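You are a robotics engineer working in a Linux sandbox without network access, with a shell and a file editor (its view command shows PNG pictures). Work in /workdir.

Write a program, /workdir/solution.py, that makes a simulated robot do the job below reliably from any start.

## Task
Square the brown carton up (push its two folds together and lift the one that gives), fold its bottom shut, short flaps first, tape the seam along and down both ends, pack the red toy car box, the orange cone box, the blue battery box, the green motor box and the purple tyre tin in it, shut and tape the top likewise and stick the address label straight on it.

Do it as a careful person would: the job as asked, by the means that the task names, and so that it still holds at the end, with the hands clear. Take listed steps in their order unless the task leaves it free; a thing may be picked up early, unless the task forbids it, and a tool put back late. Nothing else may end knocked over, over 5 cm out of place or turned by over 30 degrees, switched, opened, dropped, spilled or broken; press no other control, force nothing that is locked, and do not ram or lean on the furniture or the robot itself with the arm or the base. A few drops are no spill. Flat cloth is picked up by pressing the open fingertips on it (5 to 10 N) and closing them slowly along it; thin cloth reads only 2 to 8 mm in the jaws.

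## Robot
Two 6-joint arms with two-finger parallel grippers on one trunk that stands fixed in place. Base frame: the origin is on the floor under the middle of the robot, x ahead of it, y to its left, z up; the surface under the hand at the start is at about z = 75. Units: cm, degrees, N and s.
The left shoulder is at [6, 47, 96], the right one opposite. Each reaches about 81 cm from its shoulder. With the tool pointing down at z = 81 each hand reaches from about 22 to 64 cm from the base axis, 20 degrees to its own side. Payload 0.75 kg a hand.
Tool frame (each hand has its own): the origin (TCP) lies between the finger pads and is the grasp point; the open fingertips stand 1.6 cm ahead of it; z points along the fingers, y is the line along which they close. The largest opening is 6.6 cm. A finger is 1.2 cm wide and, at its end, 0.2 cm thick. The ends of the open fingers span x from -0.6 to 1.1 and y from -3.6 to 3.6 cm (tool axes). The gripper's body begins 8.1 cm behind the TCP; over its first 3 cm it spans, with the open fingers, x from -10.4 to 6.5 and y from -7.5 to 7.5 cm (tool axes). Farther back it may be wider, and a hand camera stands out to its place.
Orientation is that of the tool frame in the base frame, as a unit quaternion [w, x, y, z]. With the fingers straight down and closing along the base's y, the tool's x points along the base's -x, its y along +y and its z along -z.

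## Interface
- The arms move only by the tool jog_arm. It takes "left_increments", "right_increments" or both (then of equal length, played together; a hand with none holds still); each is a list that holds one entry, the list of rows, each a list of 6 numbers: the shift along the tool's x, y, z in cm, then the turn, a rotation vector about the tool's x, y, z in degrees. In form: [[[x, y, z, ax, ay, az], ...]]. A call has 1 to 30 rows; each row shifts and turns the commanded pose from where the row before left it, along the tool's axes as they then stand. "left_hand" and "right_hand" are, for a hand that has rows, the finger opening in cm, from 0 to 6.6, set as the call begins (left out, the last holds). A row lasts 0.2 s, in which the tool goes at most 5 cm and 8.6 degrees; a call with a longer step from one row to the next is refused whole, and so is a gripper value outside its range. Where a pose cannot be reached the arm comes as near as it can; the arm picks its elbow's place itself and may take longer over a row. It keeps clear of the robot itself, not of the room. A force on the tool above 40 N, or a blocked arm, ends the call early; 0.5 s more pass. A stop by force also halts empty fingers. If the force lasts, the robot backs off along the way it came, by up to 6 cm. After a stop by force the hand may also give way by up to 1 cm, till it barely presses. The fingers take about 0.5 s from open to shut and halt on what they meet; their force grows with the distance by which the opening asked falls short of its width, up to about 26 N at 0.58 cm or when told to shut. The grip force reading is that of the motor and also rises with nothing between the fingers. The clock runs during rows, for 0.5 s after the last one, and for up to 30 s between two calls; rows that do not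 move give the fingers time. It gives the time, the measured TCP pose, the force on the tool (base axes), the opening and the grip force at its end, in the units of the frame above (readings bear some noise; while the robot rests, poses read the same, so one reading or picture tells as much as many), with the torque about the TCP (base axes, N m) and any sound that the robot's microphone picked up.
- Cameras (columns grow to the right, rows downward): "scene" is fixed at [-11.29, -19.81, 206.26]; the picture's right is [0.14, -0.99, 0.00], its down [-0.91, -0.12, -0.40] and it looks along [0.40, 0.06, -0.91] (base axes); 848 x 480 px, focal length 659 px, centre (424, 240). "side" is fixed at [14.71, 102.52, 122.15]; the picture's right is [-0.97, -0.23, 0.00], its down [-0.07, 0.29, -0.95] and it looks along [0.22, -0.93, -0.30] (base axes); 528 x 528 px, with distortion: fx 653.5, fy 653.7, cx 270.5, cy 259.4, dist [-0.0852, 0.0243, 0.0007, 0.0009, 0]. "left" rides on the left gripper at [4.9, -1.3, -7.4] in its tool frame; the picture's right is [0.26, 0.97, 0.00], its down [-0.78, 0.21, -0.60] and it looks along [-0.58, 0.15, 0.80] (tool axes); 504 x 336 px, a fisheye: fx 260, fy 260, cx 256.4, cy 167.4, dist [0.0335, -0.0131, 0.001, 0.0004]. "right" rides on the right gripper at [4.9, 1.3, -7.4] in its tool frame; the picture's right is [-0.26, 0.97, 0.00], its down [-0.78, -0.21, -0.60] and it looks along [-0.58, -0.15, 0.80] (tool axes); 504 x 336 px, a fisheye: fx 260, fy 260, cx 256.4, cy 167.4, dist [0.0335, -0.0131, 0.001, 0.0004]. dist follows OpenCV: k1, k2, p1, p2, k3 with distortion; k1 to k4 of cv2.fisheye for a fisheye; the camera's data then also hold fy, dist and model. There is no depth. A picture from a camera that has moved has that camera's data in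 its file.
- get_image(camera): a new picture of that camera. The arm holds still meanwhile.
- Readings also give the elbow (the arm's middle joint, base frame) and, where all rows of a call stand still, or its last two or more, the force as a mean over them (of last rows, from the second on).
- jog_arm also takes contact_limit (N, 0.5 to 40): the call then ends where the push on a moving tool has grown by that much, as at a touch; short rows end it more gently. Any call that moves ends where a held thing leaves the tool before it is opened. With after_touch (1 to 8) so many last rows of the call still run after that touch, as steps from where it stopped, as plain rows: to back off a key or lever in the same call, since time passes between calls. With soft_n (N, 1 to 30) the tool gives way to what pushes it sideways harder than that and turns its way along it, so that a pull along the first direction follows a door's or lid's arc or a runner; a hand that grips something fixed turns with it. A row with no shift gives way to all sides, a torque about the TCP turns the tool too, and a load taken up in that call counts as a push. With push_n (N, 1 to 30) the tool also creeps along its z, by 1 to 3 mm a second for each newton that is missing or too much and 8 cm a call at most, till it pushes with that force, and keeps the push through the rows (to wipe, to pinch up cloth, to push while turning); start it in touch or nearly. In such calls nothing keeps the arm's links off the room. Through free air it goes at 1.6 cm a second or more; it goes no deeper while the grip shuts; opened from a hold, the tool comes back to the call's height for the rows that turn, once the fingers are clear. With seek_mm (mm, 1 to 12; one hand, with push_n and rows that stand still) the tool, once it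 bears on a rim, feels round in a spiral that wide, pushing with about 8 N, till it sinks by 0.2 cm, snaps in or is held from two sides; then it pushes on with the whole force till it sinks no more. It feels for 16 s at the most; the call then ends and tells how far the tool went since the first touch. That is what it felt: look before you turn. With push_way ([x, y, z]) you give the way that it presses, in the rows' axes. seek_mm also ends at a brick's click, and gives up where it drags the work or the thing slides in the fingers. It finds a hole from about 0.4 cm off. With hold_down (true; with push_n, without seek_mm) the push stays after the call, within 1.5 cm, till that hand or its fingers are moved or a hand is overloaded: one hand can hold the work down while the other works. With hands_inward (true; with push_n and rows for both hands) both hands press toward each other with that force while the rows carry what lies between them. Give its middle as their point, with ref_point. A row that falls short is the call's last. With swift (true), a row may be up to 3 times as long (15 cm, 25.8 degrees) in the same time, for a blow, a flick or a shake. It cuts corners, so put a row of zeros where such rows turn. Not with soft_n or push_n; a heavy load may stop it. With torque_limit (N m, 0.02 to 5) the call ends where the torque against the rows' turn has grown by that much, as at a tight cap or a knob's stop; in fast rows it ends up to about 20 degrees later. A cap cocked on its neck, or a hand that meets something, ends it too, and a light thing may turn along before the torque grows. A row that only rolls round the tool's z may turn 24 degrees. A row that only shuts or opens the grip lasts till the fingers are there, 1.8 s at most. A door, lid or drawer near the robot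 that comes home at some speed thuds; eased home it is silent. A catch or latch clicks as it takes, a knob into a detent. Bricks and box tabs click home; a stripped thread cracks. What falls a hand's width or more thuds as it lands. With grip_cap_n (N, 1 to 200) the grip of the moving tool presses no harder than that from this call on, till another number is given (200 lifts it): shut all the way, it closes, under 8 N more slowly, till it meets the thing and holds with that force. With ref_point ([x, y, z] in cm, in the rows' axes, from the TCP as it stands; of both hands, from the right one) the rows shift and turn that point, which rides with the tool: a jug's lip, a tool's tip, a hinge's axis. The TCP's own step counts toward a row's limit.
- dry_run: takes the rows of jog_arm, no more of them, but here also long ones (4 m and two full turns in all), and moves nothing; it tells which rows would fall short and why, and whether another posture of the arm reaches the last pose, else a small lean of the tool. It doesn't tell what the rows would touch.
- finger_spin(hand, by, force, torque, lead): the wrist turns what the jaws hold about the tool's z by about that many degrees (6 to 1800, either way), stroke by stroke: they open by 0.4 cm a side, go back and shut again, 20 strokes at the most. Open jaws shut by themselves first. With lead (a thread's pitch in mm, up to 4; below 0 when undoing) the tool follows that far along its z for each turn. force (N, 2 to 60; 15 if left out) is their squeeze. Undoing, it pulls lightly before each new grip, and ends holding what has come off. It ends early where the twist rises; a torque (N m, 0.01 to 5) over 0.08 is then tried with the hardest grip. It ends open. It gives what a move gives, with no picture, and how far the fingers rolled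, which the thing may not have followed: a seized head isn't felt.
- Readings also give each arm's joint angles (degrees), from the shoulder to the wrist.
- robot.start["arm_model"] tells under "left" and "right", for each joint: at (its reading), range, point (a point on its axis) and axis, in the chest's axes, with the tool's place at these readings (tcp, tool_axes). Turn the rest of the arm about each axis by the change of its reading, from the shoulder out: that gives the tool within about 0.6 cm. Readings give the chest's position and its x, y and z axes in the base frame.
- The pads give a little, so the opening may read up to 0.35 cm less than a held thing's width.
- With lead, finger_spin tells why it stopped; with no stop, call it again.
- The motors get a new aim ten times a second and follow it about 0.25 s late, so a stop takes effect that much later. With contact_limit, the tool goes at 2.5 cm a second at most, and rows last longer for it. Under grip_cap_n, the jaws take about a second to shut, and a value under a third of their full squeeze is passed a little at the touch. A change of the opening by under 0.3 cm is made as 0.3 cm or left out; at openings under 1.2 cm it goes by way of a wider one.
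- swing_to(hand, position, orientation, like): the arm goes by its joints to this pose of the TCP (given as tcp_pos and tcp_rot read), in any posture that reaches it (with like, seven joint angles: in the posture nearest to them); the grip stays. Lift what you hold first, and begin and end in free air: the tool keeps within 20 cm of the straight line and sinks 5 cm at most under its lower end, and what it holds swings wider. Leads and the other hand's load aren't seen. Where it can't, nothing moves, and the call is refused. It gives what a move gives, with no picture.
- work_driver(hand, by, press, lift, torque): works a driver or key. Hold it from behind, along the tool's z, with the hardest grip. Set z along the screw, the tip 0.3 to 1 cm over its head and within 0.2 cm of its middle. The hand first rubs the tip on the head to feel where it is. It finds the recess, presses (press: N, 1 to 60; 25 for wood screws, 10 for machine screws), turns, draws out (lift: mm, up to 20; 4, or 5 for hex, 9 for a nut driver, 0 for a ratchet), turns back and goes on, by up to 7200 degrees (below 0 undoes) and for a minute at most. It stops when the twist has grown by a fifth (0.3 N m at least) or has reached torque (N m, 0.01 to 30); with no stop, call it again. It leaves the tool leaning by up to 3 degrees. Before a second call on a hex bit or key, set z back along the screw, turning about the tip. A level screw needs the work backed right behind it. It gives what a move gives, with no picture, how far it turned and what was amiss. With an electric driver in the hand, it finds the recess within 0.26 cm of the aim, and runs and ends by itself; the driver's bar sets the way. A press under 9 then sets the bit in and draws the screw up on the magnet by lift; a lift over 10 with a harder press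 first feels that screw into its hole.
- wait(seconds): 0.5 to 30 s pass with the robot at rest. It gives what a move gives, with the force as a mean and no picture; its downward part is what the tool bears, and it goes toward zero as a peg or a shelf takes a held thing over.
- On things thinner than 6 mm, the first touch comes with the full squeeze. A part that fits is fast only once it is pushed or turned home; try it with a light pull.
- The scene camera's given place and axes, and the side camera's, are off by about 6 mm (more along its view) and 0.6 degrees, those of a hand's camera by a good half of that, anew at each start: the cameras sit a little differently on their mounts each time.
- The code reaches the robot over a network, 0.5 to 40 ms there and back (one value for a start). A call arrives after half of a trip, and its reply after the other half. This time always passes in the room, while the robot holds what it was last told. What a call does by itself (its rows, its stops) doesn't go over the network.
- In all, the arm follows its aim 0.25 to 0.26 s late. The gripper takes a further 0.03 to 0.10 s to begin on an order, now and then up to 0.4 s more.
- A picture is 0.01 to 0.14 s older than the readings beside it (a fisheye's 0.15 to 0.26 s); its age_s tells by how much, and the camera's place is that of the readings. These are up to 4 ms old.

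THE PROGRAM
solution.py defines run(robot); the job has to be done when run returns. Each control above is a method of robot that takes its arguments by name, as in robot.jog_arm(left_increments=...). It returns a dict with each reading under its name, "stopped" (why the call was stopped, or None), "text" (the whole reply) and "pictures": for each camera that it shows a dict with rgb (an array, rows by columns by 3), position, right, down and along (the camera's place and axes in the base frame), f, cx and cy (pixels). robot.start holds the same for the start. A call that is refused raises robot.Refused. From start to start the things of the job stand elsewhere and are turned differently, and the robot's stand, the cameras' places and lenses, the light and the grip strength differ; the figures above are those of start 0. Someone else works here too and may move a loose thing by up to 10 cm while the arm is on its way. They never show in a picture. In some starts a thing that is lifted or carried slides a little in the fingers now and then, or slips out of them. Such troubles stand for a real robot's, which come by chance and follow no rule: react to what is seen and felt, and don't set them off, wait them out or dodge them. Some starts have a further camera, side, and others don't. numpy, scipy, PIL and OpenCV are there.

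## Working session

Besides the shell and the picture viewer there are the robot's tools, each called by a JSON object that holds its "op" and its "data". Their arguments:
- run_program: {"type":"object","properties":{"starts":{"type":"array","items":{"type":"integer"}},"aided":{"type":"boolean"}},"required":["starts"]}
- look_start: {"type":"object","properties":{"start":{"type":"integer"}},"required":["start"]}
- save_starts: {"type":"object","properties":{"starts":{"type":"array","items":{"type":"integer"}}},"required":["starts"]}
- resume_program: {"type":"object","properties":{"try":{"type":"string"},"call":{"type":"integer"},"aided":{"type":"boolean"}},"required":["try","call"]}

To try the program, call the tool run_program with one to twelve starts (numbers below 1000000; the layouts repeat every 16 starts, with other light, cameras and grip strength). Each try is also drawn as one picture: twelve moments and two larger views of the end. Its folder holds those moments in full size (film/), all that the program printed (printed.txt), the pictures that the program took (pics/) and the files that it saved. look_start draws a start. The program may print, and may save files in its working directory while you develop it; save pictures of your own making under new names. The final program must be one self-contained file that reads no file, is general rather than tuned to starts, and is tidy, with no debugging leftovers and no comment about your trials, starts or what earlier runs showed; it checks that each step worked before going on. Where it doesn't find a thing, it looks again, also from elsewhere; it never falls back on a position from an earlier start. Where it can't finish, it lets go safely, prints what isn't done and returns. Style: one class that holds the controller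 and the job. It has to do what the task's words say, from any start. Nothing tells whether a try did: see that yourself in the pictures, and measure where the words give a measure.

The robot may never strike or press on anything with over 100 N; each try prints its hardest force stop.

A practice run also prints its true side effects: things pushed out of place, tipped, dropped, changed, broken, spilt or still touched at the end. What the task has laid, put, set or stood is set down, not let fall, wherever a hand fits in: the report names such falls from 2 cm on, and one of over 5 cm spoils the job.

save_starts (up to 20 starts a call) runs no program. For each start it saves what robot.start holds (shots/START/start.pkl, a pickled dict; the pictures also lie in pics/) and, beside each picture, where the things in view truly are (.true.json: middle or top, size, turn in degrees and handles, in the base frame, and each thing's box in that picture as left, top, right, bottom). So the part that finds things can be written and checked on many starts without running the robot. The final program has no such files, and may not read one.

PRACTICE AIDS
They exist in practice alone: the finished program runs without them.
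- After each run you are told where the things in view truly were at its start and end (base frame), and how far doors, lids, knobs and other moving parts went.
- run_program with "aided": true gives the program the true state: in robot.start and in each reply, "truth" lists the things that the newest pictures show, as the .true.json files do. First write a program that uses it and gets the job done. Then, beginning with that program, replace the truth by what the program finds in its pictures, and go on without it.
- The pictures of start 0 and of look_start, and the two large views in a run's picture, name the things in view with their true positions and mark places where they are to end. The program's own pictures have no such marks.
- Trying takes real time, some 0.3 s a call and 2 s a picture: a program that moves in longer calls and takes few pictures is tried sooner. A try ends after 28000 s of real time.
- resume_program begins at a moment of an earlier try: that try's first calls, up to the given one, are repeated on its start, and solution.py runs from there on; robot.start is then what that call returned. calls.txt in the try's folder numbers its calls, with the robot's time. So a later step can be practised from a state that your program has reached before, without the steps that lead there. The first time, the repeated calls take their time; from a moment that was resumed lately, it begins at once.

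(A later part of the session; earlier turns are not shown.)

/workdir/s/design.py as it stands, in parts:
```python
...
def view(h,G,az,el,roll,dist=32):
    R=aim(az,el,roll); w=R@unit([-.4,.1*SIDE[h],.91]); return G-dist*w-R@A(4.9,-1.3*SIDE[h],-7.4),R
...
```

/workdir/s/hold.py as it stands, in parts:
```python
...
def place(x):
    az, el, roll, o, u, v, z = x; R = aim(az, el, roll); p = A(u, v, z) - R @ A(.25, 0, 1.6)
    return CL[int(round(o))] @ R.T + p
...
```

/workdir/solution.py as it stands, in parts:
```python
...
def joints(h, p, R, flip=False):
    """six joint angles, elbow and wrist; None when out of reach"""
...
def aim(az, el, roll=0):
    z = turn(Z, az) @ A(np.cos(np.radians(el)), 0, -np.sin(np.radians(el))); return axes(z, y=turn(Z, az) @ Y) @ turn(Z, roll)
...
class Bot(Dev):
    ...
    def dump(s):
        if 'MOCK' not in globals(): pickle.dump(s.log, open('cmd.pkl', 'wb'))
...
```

```bash
mkdir -p /workdir/p; cd /workdir; python3 - <<'E'
import json,pickle,numpy as np
for i in range(16):
    s=pickle.load(open(f'shots/{i}/start.pkl','rb')); c=s['pictures']['scene']; l=s['pictures']['left']
    print(i,s['chest position'],np.round(s['chest axes'][0],3),s['arm_model']['left']['point'][1],c['rgb'].shape,c['f'],c.get('dist'),l['f'],l['dist'][0],s['left_tcp_pos'],s['right_tcp_pos'],s['left_opening'])
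E
cat > p/00_geo.py <<'E'
"""Squares a flat carton up, folds and tapes its bottom, packs it, shuts and tapes its top and labels it.

Lengths are in cm and angles in degrees. A pose is a pair of a position and a matrix whose columns are the axes.
"""
import cv2
import numpy as np
from scipy.optimize import least_squares
from scipy.spatial import cKDTree
from scipy.spatial.transform import Rotation

X, Y, Z = np.eye(3)
SIDE = {'left': 1, 'right': -1}
TABLE = 75.0


# ---------------------------------------------------------------- geometry

def vec(*values):
    return np.array(values, float)


def unit(v):
    return np.asarray(v, float) / np.linalg.norm(v)


def sin(angle):
    return np.sin(np.radians(angle))


def cos(angle):
    return np.cos(np.radians(angle))


def spin(vector):
    """The rotation that a rotation vector stands for."""
    return Rotation.from_rotvec(vector, degrees=True).as_matrix()


def turn(axis, angle):
    return spin(unit(axis) * angle)


def spin_of(axes):
    return Rotation.from_matrix(axes).as_rotvec(degrees=True)


def heading(v):
    return np.degrees(np.arctan2(v[1], v[0]))


def frame(z, y):
    """Axes with this z, and with y as near to the given one as can be."""
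    z = unit(z)
    x = unit(np.cross(y, z))
    return np.column_stack([x, np.cross(z, x), z])


def pointing(azimuth, dip, roll=0):
    """Tool axes that point along an azimuth and dip under the level; at roll 0 the hand's camera is underneath."""
    return turn(Z, azimuth) @ frame([cos(dip), 0, -sin(dip)], Y) @ turn(Z, roll)


def tip_at(point, axes, across=0.0):
    """The pose that puts the fingertips' middle, or a spot so far along the jaws' line, at the point."""
    return point - axes @ vec(0.25, across, 1.6), axes


def shifted(pose, by):
    return pose[0] + by, pose[1]


def blend(a, b, t):
    return a[0] + (b[0] - a[0]) * t, a[1] @ spin(spin_of(a[1].T @ b[1]) * t)


def block(low, high, pitch=1.5):
    """Points on the faces of a box."""
    lines = [np.linspace(a, b, int(np.ceil((b - a) / pitch)) + 1) for a, b in zip(low, high)]
    points = np.stack(np.meshgrid(*lines), -1).reshape(-1, 3)
    return points[(np.isclose(points, low) | np.isclose(points, high)).any(1)]


# ---------------------------------------------------------------- the arms

LOWEST = vec(-175, -104, 8, -175, 4, -175)
HIGHEST = vec(175, 70, 178, 175, 126, 175)
FRICTION = vec(0.14, 0.60, 0.43, 0.14, 0.22, 0.18)      # lag of each joint behind its command
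FRICTION_PER_LOAD = vec(0, 0.06, 0, 0.1, 0, 0)
SAG_PER_LOAD = vec(0, 0.2, 0.11, 0.48, 0.25, 0)
HAND = np.vstack([block((-0.6, -3.5, 0), (1.1, 3.5, 1.6)), block((-2.9, -6, -7.5), (2.9, 6, -4.5)),
                  block((-3.3, -7.5, -10), (3.3, 7.5, -7.8)), block((3.5, -2.9, -9), (6.4, 2.9, -6.8)),
                  block((-10.8, -2.2, -14), (-6, 2.2, -10)), block((-3, -3, -23), (3, 3, -10))])


def shoulder(hand):
    return vec(6, 47 * SIDE[hand], 96)


def links(hand, q):
    """The tool's pose at these joint angles, and each joint's point and axis."""
    sign, base = -SIDE[hand], shoulder(hand)
    out = vec(cos(sign * q[0]), sin(sign * q[0]), 0)
    across = vec(-out[1], out[0], 0)
    elbow = base + 30.59 * (out * sin(q[1] + 11.2) + Z * cos(q[1] + 11.2))
    fore = out * sin(q[1] + q[2]) + Z * cos(q[1] + q[2])
    wrist = elbow + 30 * fore
    bend = turn(fore, sign * q[3]) @ across
    z = turn(bend, q[4]) @ fore
    pose = wrist + 20 * z, frame(z, turn(z, sign * q[5]) @ bend)
    return (pose, np.array([base, base, elbow, wrist, wrist, wrist]),
            np.array([sign * Z, across, across, sign * fore, bend, sign * z]))


def forward(hand, q):
    return links(hand, q)[0]


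def inverse(hand, pose):
    """The joint angles that give this pose, or None where the wrist is too far off."""
    (point, axes), sign = pose, -SIDE[hand]
    z, y = axes[:, 2], axes[:, 1]
    reach = point - 20 * z - shoulder(hand)
    span = np.linalg.norm(reach)
    if not 5 < span < 60.5:
        return None
    out = unit(reach * (1, 1, 0))
    across = vec(-out[1], out[0], 0)
    upper = np.degrees(np.arctan2(reach @ out, reach[2]) - np.arccos((30.59 ** 2 + span ** 2 - 900) / (61.18 * span)))
    fore = (reach - 30.59 * (out * sin(upper) + Z * cos(upper))) / 30
    under = np.cross(across, fore)
    roll = heading((z @ under, z @ across))
    bend = across * cos(roll) - under * sin(roll)
    return vec(sign * heading(out), upper - 11.2, heading((fore[2], fore @ out)) % 360 - upper + 11.2, sign * roll,
               np.degrees(np.arccos(np.clip(z @ fore, -1, 1))), sign * heading((bend @ y, np.cross(bend, y) @ z)))


def leeway(hand, pose):
    """How far the nearest joint is from its limit at this pose; negative where the pose is out of reach."""
    q = inverse(hand, pose)
    return -99.0 if q is None else min((q - LOWEST).min(), (HIGHEST - q).min())


def lead(hand, q, way):
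    """What the joints' commands must be ahead by to make up for friction and for the arm's weight."""
    (point, axes), points, pins = links(hand, q)
    load = np.zeros(6)
    for middle, mass, count in (((points[1] + points[2]) / 2, 0.9, 2), ((points[2] + points[3]) / 2, 0.8, 3),
                                (point - 10 * axes[:, 2], 0.9, 6)):
        load[:count] += (np.cross(middle - points[:count], -0.0981 * mass * Z) * pins[:count]).sum(1)
    return (FRICTION + FRICTION_PER_LOAD * np.abs(load)) * way - SAG_PER_LOAD * load


def arm_points(hand, q):
    """Points on the hand, and points along the middle of the links."""
    (point, axes), joints, _ = links(hand, q)
    return HAND @ axes.T + point, np.vstack([np.linspace(joints[1], joints[2], 12), np.linspace(joints[2], joints[3], 12)])


# ---------------------------------------------------------------- cameras

def pixel(camera, points):
    """Where points fall in a camera's picture."""
    local = (np.asarray(points, float) - camera['position']) @ camera['axes']
    k = camera.get('dist')
    if camera.get('model') == 'fisheye':
        radius = np.hypot(local[..., 0], local[..., 1]) + 1e-9
        angle = np.arctan2(radius, local[..., 2])
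        bent = angle * (1 + k[0] * angle ** 2 + k[1] * angle ** 4 + k[2] * angle ** 6 + k[3] * angle ** 8)
        flat = local[..., :2] * (np.where(angle < 1.4, bent, 9) / radius)[..., None]
    else:
        flat = local[..., :2] / np.maximum(local[..., 2:], 1)
        if k is not None:
            square = (flat ** 2).sum(-1, keepdims=True)
            flat = flat * (1 + k[0] * square + k[1] * square ** 2)
    return flat * (camera['f'], camera.get('fy', camera['f'])) + (camera['cx'], camera['cy'])


def nudged(camera, error):
    """The camera moved by three lengths and turned by three angles, along and about its own axes."""
    return {**camera, 'position': camera['position'] + camera['axes'] @ error[:3],
            'axes': camera['axes'] @ spin(error[3:])}


def grid(middle, axes, half, scale):
    """Points on a rectangle, scale to a cm: columns run along the first axis, rows along the second."""
    a, b = np.meshgrid(*[np.arange(-round(h * scale), round(h * scale) + 1) / scale for h in half])
    return middle + a[..., None] * axes[:, 0] + b[..., None] * axes[:, 1]


def sample(camera, points, image=None):
    """The picture's colours, or those of an image like it, at a grid of points."""
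    at = pixel(camera, points).astype('float32')
    return cv2.remap(camera['rgb'] if image is None else image, at[..., 0], at[..., 1], cv2.INTER_LINEAR)
E
cat > p/20_move.py <<'E'


class Packer:
    """Controls the robot and does the job."""

    def __init__(self, robot):
        self.robot, self.last = robot, robot.start
        self.offset = {hand: np.zeros(6) for hand in SIDE}       # true joint angles less their readings
        self.camera_error = {name: np.zeros(6) for name in ('scene', *SIDE)}
        self.way = {hand: np.zeros(6) for hand in SIDE}          # the way in which each joint last went
        self.aim, self.sent, self.mount = {}, {}, {}
        self.load = {hand: np.zeros((0, 3)) for hand in SIDE}    # points on what a hand holds, in its axes
        self.blocks = {'platform': (vec(-12, 0, 83.3), np.eye(3), (29.5, 62))}    # top's middle, axes, half sizes
        for hand in SIDE:
            point, axes = self.aim[hand] = self.pose(hand)
            seen = robot.start['pictures'][hand]
            self.mount[hand] = (axes.T @ (seen['position'] - point),
                                axes.T @ np.column_stack([seen['right'], seen['down'], seen['along']]))
            self.rebase(hand)

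    # ------------------------------------------------------------ moving

    def reading(self, hand):
        return np.delete(np.array(self.last[hand + '_joint angles'], float), 2)

    def pose(self, hand):
        return forward(hand, self.reading(hand) + self.offset[hand])

    def lag(self, hand):
        """How far the hand is from where it was sent."""
        return self.pose(hand)[0] - self.aim[hand][0]

    def opening(self, hand):
        return self.last[hand + '_opening']

    def rebase(self, hand):
        """Takes the hand to be free, so that the next move makes up for what it is off by."""
        q = self.reading(hand)
        self.sent[hand] = forward(hand, q + lead(hand, q, self.way[hand]))

    def plan(self, hand, poses):
        """For each pose the joints' ways and the command that gets the hand there."""
        steps, before, way = [], inverse(hand, self.aim[hand]), self.way[hand]
        for pose in poses:
            q = inverse(hand, pose)
            if q is None or np.abs(q - before).max() > 90 or min((q - LOWEST).min(), (HIGHEST - q).min()) < 0:
                raise RuntimeError(f'the {hand} hand cannot reach {np.round(pose[0])}')
            way, before = np.clip(way + (q - before) / 0.1, -1, 1), q
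            q = q - self.offset[hand]
            steps.append((pose, way, forward(hand, q + lead(hand, q, way))))
        return steps

    def go(self, left=None, right=None, step=3.0, angle=7.0, touching=(), **options):
        """Moves the hands together along straight lines through their poses; tells whether nothing stopped them.

        Hands that are touching something keep their command, and so go on pressing.
        """
        routes = {hand: route if isinstance(route, list) else [route]
                  for hand, route in (('left', left), ('right', right)) if route is not None}
        tracks = {hand: [self.aim[hand]] for hand in routes}
        for index in range(max(map(len, routes.values()))):
            legs = {hand: (tracks[hand][-1], route[min(index, len(route) - 1)]) for hand, route in routes.items()}
            count = 1 + int(max(max(np.linalg.norm(b[0] - a[0]) / step, np.linalg.norm(spin_of(a[1].T @ b[1])) / angle)
                                for a, b in legs.values()) - 1e-6)
            for hand, (a, b) in legs.items():
                tracks[hand] += [blend(a, b, (i + 1) / count) for i in range(count)]
        plans = {hand: self.plan(hand, track[1:]) for hand, track in tracks.items()}
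        rows = {hand: [] for hand in plans}
        for steps in zip(*plans.values()):
            legs = {hand: (self.sent[hand], command) for hand, (_, _, command) in zip(plans, steps)}
            count = 1 + int(max(max(np.linalg.norm(b[0] - a[0]) / 4.9, np.linalg.norm(spin_of(a[1].T @ b[1])) / 8.5)
                                for a, b in legs.values()))
            if len(next(iter(rows.values()))) + count > 30 and not self.send(rows, options):
                return False
            for hand, state in zip(plans, steps):
                poses = [blend(*legs[hand], i / count) for i in range(count + 1)]
                rows[hand] += [np.r_[a[1].T @ (b[0] - a[0]), spin_of(a[1].T @ b[1])].tolist() for a, b in zip(poses, poses[1:])]
                self.aim[hand], self.way[hand], self.sent[hand] = state
        if not self.send(rows, options):
            return False
        for hand in plans:
            if hand not in touching:
                self.rebase(hand)
        return True

    def send(self, rows, options):
        """Plays the rows and empties them."""
        self.last = self.robot.jog_arm(**{hand + '_increments': [list(rows[hand])] for hand in rows}, **options)
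        stopped = self.last['stopped'] or any(np.linalg.norm(self.lag(hand)) > 9 for hand in rows)
        for hand in rows:
            rows[hand].clear()
            if stopped:
                self.aim[hand] = self.pose(hand)
                self.rebase(hand)
        return not stopped

    def move(self, left=None, right=None, **options):
        """Like go, for moves that nothing should stop."""
        if not self.go(left, right, **options):
            raise RuntimeError('an arm was stopped on its way')

    def grip(self, hand, opening, rows=4, **options):
        self.move(**{hand: [self.aim[hand]] * rows, hand + '_hand': opening}, **options)

    def touch(self, hand, way, most, limit=5):
        """Feels along a way; tells whether the hand met something."""
        return not self.go(**{hand: shifted(self.aim[hand], most * unit(way))}, step=0.3, contact_limit=limit)

    def deficit(self, hand, pose):
        """How much higher the hand and its load would have to be to pass clear over everything."""
        points = np.vstack([HAND, self.load[hand]]) @ pose[1].T + pose[0]
        most = TABLE - points[:, 2].min()
        for top, axes, half in self.blocks.values():
            local = (points - top) @ axes
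            over = (np.abs(local[:, :2]) < np.add(half, 1.5)).all(1)
            if over.any():
                most = max(most, -local[over, 2].min())
        return most + 2

    def route(self, hand, goal):
        """Poses that take the hand to the goal by its joints, raised where something is in the way."""
        if leeway(hand, goal) < 0:
            raise RuntimeError(f'the {hand} hand cannot reach {np.round(goal[0])}')
        start = self.aim[hand]
        ends = [shifted(pose, max(0, self.deficit(hand, pose)) * Z) for pose in (start, goal)]
        a, b = [inverse(hand, high if leeway(hand, high) > 0 else low) for high, low in zip(ends, (start, goal))]
        fine = [forward(hand, q) for q in np.linspace(a, b, 40)]
        cost = np.cumsum([0] + [max(np.linalg.norm(v[0] - u[0]) / 4.0, np.linalg.norm(spin_of(u[1].T @ v[1])) / 7.0,
                                    np.abs(b - a).max() / 39 / 10.0) for u, v in zip(fine, fine[1:])])
        share = np.interp(np.linspace(0, cost[-1], int(cost[-1]) + 2), cost, np.linspace(0, 1, 40))
        poses = [forward(hand, a + (b - a) * t) for t in share]
        need = np.maximum([self.deficit(hand, pose) for pose in poses], 0)
        index = np.arange(len(need))
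        lift = np.maximum((need - 1.5 * np.abs(index - index[:, None])).max(1), 0)
        return [shifted(pose, up * Z) for pose, up in zip(poses, lift)] + [goal]

    def travel(self, left=None, right=None, **options):
        """Takes hands through free air to poses that can be come down on."""
        goals = {'left': left, 'right': right}
        self.move(**{hand: self.route(hand, goal) for hand, goal in goals.items() if goal is not None},
                  step=4.5, angle=8.0, **options)

    def park(self, *hands):
        """Draws the hands, or both, back over the robot's own platform, out of the scene camera's view."""
        self.travel(**{hand: (vec(6, 20 * SIDE[hand], 104), pointing(-90 * SIDE[hand], 80)) for hand in hands or SIDE})

    # ------------------------------------------------------------ taking pictures

    def look(self, name):
        """A new picture, with the camera's true place."""
        if name in SIDE:
            self.last = self.robot.wait(seconds=0.5)
        seen = dict(self.robot.get_image(camera=name)['pictures'][name], name=name)
        seen['told'] = np.array(seen['position'], float), np.column_stack([seen['right'], seen['down'], seen['along']])
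        seen['readings'] = {hand: self.reading(hand) for hand in SIDE}
        return self.placed(seen, self.offset, self.camera_error)

    def placed(self, seen, offset, camera_error):
        """The picture with the place that its camera has, given these errors of the joints and the cameras."""
        name, (point, axes) = seen['name'], seen['told']
        if name in SIDE:
            tool, tool_axes = forward(name, seen['readings'][name] + offset[name])
            point, axes = tool + tool_axes @ self.mount[name][0], tool_axes @ self.mount[name][1]
        return nudged({**seen, 'position': point, 'axes': axes}, camera_error[name])

    def viewpoint(self, hand, target, axes, distance):
        """The pose with these axes in which the hand's camera sees the target beyond the fingers."""
        return target - axes @ (distance * unit([-0.4, 0.1 * SIDE[hand], 0.91]) + self.mount[hand][0]), axes
E
cat > p/x1.py <<'E'

    def collect(self, T):
        import pickle
        self.blocks['things'] = (vec(45, 0, 83), np.eye(3), (30, 70))
        self.park(); pics = [self.look('scene')]
        tray, carton = vec(*T['green motor box']['centre']), vec(*T['brown carton']['centre'])
        tray = np.mean([T[n]['centre'] for n in T if n.endswith((' box', 'tin'))], 0)
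        for hand, share, views in (('left', .3, ((0, 40, -120), (-60, 60, 0), (-120, 40, -120), (30, 40, 120), (-90, 40, 120), (0, 60, -60))),
                                   ('right', .75, ((60, 60, 0), (90, 60, -60), (0, 40, 120), (-30, 60, -120), (120, 40, 120), (90, 40, -120)))):
            G = tray + (carton - tray) * share
            for v in views:
                pose = self.viewpoint(hand, G, pointing(*v), 32)
                if leeway(hand, pose) < 4: print('skip', hand, v); continue
                self.travel(**{hand: pose}); pics.append(self.look(hand))
                if np.linalg.norm(self.lag(hand)) > .8: print(hand, v, self.lag(hand).round(1))
            self.park(hand)
        pickle.dump((pics, self.mount, T), open('calib.pkl', 'wb'))


def run(robot):
    T = {t['name']: t for t in robot.start['truth']}
    if 'brown carton' not in T: T['brown carton'] = T['brown carton left wall']
    Packer(robot).collect(T)
E
cat > p/mock.py <<'E'
import pickle, sys, os
class Robot:
    """ideal kinematics, no world"""
    def __init__(s, start, g):
        s.g = g; s.start = pickle.load(open(f'/workdir/shots/{start}/start.pkl', 'rb')); s.t = 0; s.rows = 0
        import json, glob
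        s.start['truth'] = list({t['name']: t for f in glob.glob(f'/workdir/shots/{start}/pics/*.true.json') for t in json.load(open(f))['things']}.values())
        s.q = {h: g['np'].delete(g['vec'](*s.start[h + '_joint angles']), 2) for h in g['SIDE']}
        s.c = {h: g['forward'](h, s.q[h] + g['lead'](h, s.q[h], 0)) for h in s.q}; s.o = {h: 6.6 for h in s.q}; s.near = 99; s.w = {h: 0 for h in s.q}
    def read(s):
        r = dict(t=s.t, stopped=None, text='')
        for h in s.q: r.update({h + '_force': [0, 0, 0], h + '_torque': [0, 0, 0], h + '_opening': s.o[h], h + '_joint angles': s.g['np'].insert(s.q[h], 2, 0)})
        return r
    def jog_arm(s, **k):
        g = s.g; np = g['np']; n = max(len(k.get(h + '_increments', [[]])[0]) for h in s.q); assert 1 <= n <= 30
        for i in range(n):
            for h in s.q:
                if h + '_increments' not in k: continue
                r = np.array(k[h + '_increments'][0][i]); assert np.linalg.norm(r[:3]) <= 5 and np.linalg.norm(r[3:]) <= 8.6
                p, R = s.c[h]; s.c[h] = (p + R @ r[:3], R @ g['spin'](r[3:])); q = g['inverse'](h, s.c[h])
                if q is not None:
                    s.w[h] = np.clip(s.w[h] + (q - g['lead'](h, q, s.w[h]) - s.q[h]) / .1, -1, 1); s.q[h] = q - g['lead'](h, q, s.w[h])
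            if i % 2 == 0 or i == n - 1:
                a, b = [g['arm_points'](h, s.q[h]) for h in s.q]
                d = min(g['cKDTree'](a[0]).query(b[0])[0].min(), g['cKDTree'](a[0]).query(b[1])[0].min() - 3.5, g['cKDTree'](b[0]).query(a[1])[0].min() - 3.5)
                if d < s.near: s.near, s.near_t = d, s.t
        for h in s.q: s.o[h] = k.get(h + '_hand', s.o[h])
        s.t += .2 * n + .5; r = s.read(); r['stopped'] = 'touch' if 'contact_limit' in k else None; return r
    def get_image(s, camera): return dict(pictures={camera: s.start['pictures'][camera]})
    def wait(s, seconds): s.t += seconds; return s.read()
if __name__ == '__main__':
    os.chdir('/tmp'); g = {'MOCK': 1}; exec(open('/workdir/solution.py').read(), g)
    for st in map(int, sys.argv[1:] or range(16)):
        r = Robot(st, g)
        try: g['run'](r)
        except RuntimeError as e: print('   FAIL', e)
        print(st, 't', round(r.t), 'arms', round(r.near, 1), 'at', round(r.near_t))
E
cat p/00_geo.py p/20_move.py p/x1.py > solution.py; time python3 p/mock.py
```

```text
0 [-0.0, -0.0, 96.0] [ 1. -0.  0.] [6.0, 47.0, 0.0] (480, 848, 3) 659.4 None 260.0 0.0335 [33.45, 11.54, 104.68] [37.82, -17.79, 99.1] 6.59
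1 [0.0, -0.02, 96.02] [ 1. -0.  0.] [6.0, 47.0, 0.0] (480, 848, 3) 508.7 None 260.0 0.0335 [30.43, 18.26, 109.18] [34.33, -8.45, 98.07] 6.59
2 [0.02, -0.01, 96.01] [ 1. -0.  0.] [6.0, 47.0, 0.0] (480, 848, 3) 462.8 None 260.0 0.0335 [37.84, 27.71, 99.37] [28.99, -0.45, 103.73] 6.59
3 [-0.02, 0.0, 96.0] [ 1. -0.  0.] [6.0, 47.0, 0.0] (480, 848, 3) 659.4 None 260.0 0.0335 [36.5, 27.34, 98.37] [33.76, -10.56, 102.56] 6.61
4 [0.0, -0.0, 95.99] [ 1. -0.  0.] [6.0, 47.0, 0.0] (480, 848, 3) 521.3 None 260.0 0.0335 [34.83, 32.96, 99.03] [35.19, -3.56, 99.49] 6.59
5 [-0.0, 0.0, 96.0] [ 1. -0.  0.] [6.0, 47.0, 0.0] (480, 848, 3) 377.5 None 260.0 0.0335 [38.66, 16.02, 96.15] [32.13, -14.84, 103.71] 6.6
6 [0.01, 0.02, 96.0] [ 1. -0.  0.] [6.0, 47.0, 0.0] (480, 848, 3) 625.6 None 260.0 0.0335 [33.87, 24.65, 108.57] [33.96, -9.91, 101.28] 6.6
7 [-0.0, 0.01, 96.02] [1. 0. 0.] [6.0, 47.0, 0.0] (480, 848, 3) 451.2 None 260.0 0.0335 [42.76, 36.1, 99.83] [28.33, -6.24, 108.91] 6.59
8 [0.0, -0.02, 96.01] [ 1. -0.  0.] [6.0, 47.0, 0.0] (480, 848, 3) 659.4 None 260.0 0.0335 [38.83, 28.65, 100.89] [35.34, -2.43, 95.94] 6.6
9 [-0.01, 0.0, 96.0] [1. 0. 0.] [6.0, 47.0, 0.0] (480, 848, 3) 643.9 None 260.0 0.0335 [32.24, 14.63, 102.43] [28.38, -6.05, 104.4] 6.59
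10 [0.01, 0.01, 96.0] [ 1. -0.  0.] [6.0, 47.0, 0.0] (480, 848, 3) 641.4 None 260.0 0.0335 [35.07, 22.86, 100.9] [34.0, -9.82, 103.99] 6.59
11 [0.0, 0.0, 95.99] [ 1. -0.  0.] [6.0, 47.0, 0.0] (480, 848, 3) 574.9 None 260.0 0.0335 [36.93, 30.8, 99.32] [28.99, -0.9, 104.48] 6.6
12 [-0.0, 0.01, 95.98] [1. 0. 0.] [6.0, 47.0, 0.0] (480, 848, 3) 651.7 None 260.0 0.0335 [31.42, 16.43, 107.71] [26.84, -11.04, 106.7] 6.6
13 [0.01, -0.01, 95.98] [1. 0. 0.] [6.0, 47.0, 0.0] (480, 848, 3) 428.2 None 260.0 0.0335 [34.53, 23.6, 99.94] [27.27, -9.94, 108.18] 6.6
14 [-0.0, -0.01, 96.01] [1. 0. 0.] [6.0, 47.0, 0.0] (480, 848, 3) 659.4 None 260.0 0.0335 [43.97, 28.93, 100.82] [34.43, -8.16, 103.33] 6.59
15 [-0.01, 0.0, 95.99] [ 1. -0.  0.] [6.0, 47.0, 0.0] (480, 848, 3) 505.5 None 260.0 0.0335 [34.61, 7.18, 101.71] [37.14, -19.29, 99.23] 6.6
0 t 82 arms 5.1 at 4
1 t 82 arms 7.0 at 57
2 t 82 arms 3.9 at 57
3 t 82 arms 5.4 at 57
4 t 82 arms 2.4 at 57
5 t 82 arms 10.0 at 4
6 t 82 arms 8.8 at 57
7 t 82 arms 4.9 at 57
8 t 82 arms 3.8 at 57
9 t 82 arms 5.5 at 0
10 t 82 arms 8.9 at 57
11 t 82 arms 4.1 at 57
12 t 82 arms 11.5 at 0
13 t 82 arms 8.3 at 57
14 t 82 arms 8.4 at 57
15 t 82 arms 5.2 at 4
real	0m10.205s
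user	0m10.232s
sys	0m0.068s
```

```bash
cd /workdir; ls; ls p dev s
```

```text
dev
p
pics
runs
s
shots
solution.py
start0
v
dev:
b
base.py
cam.py
core.py
e1.py
e10.py
e11.py
e12.py
e13.py
e14.py
e15.py
e16.py
e17.py
e18.py
e19.py
e2.py
e20.py
e21.py
e22.py
e23.py
e24.py
e25.py
e26.py
e27.py
e28.py
e29.py
e3.py
e30.py
e31.py
e32.py
e33.py
e34.py
e35.py
e36.py
e37.py
e38.py
e39.py
e3b.py
e3c.py
e4.py
e40.py
e41.py
e42.py
e43.py
e5.py
e6.py
e7.py
e8.py
e9.py
fitcam.py
flaplib.py
geo.py
m
mock
turnlib.py
view.py

p:
00_geo.py
20_move.py
mock.py
x1.py

s:
cal.pkl
cal1.py
cal2.py
cal3.py
design.py
h0.txt
h40.txt
hold.py
kp.py
lay.py
lib.py
o1.py
o2.py
o3.py
t1.py
t2.py
t3.py
t4.py
```

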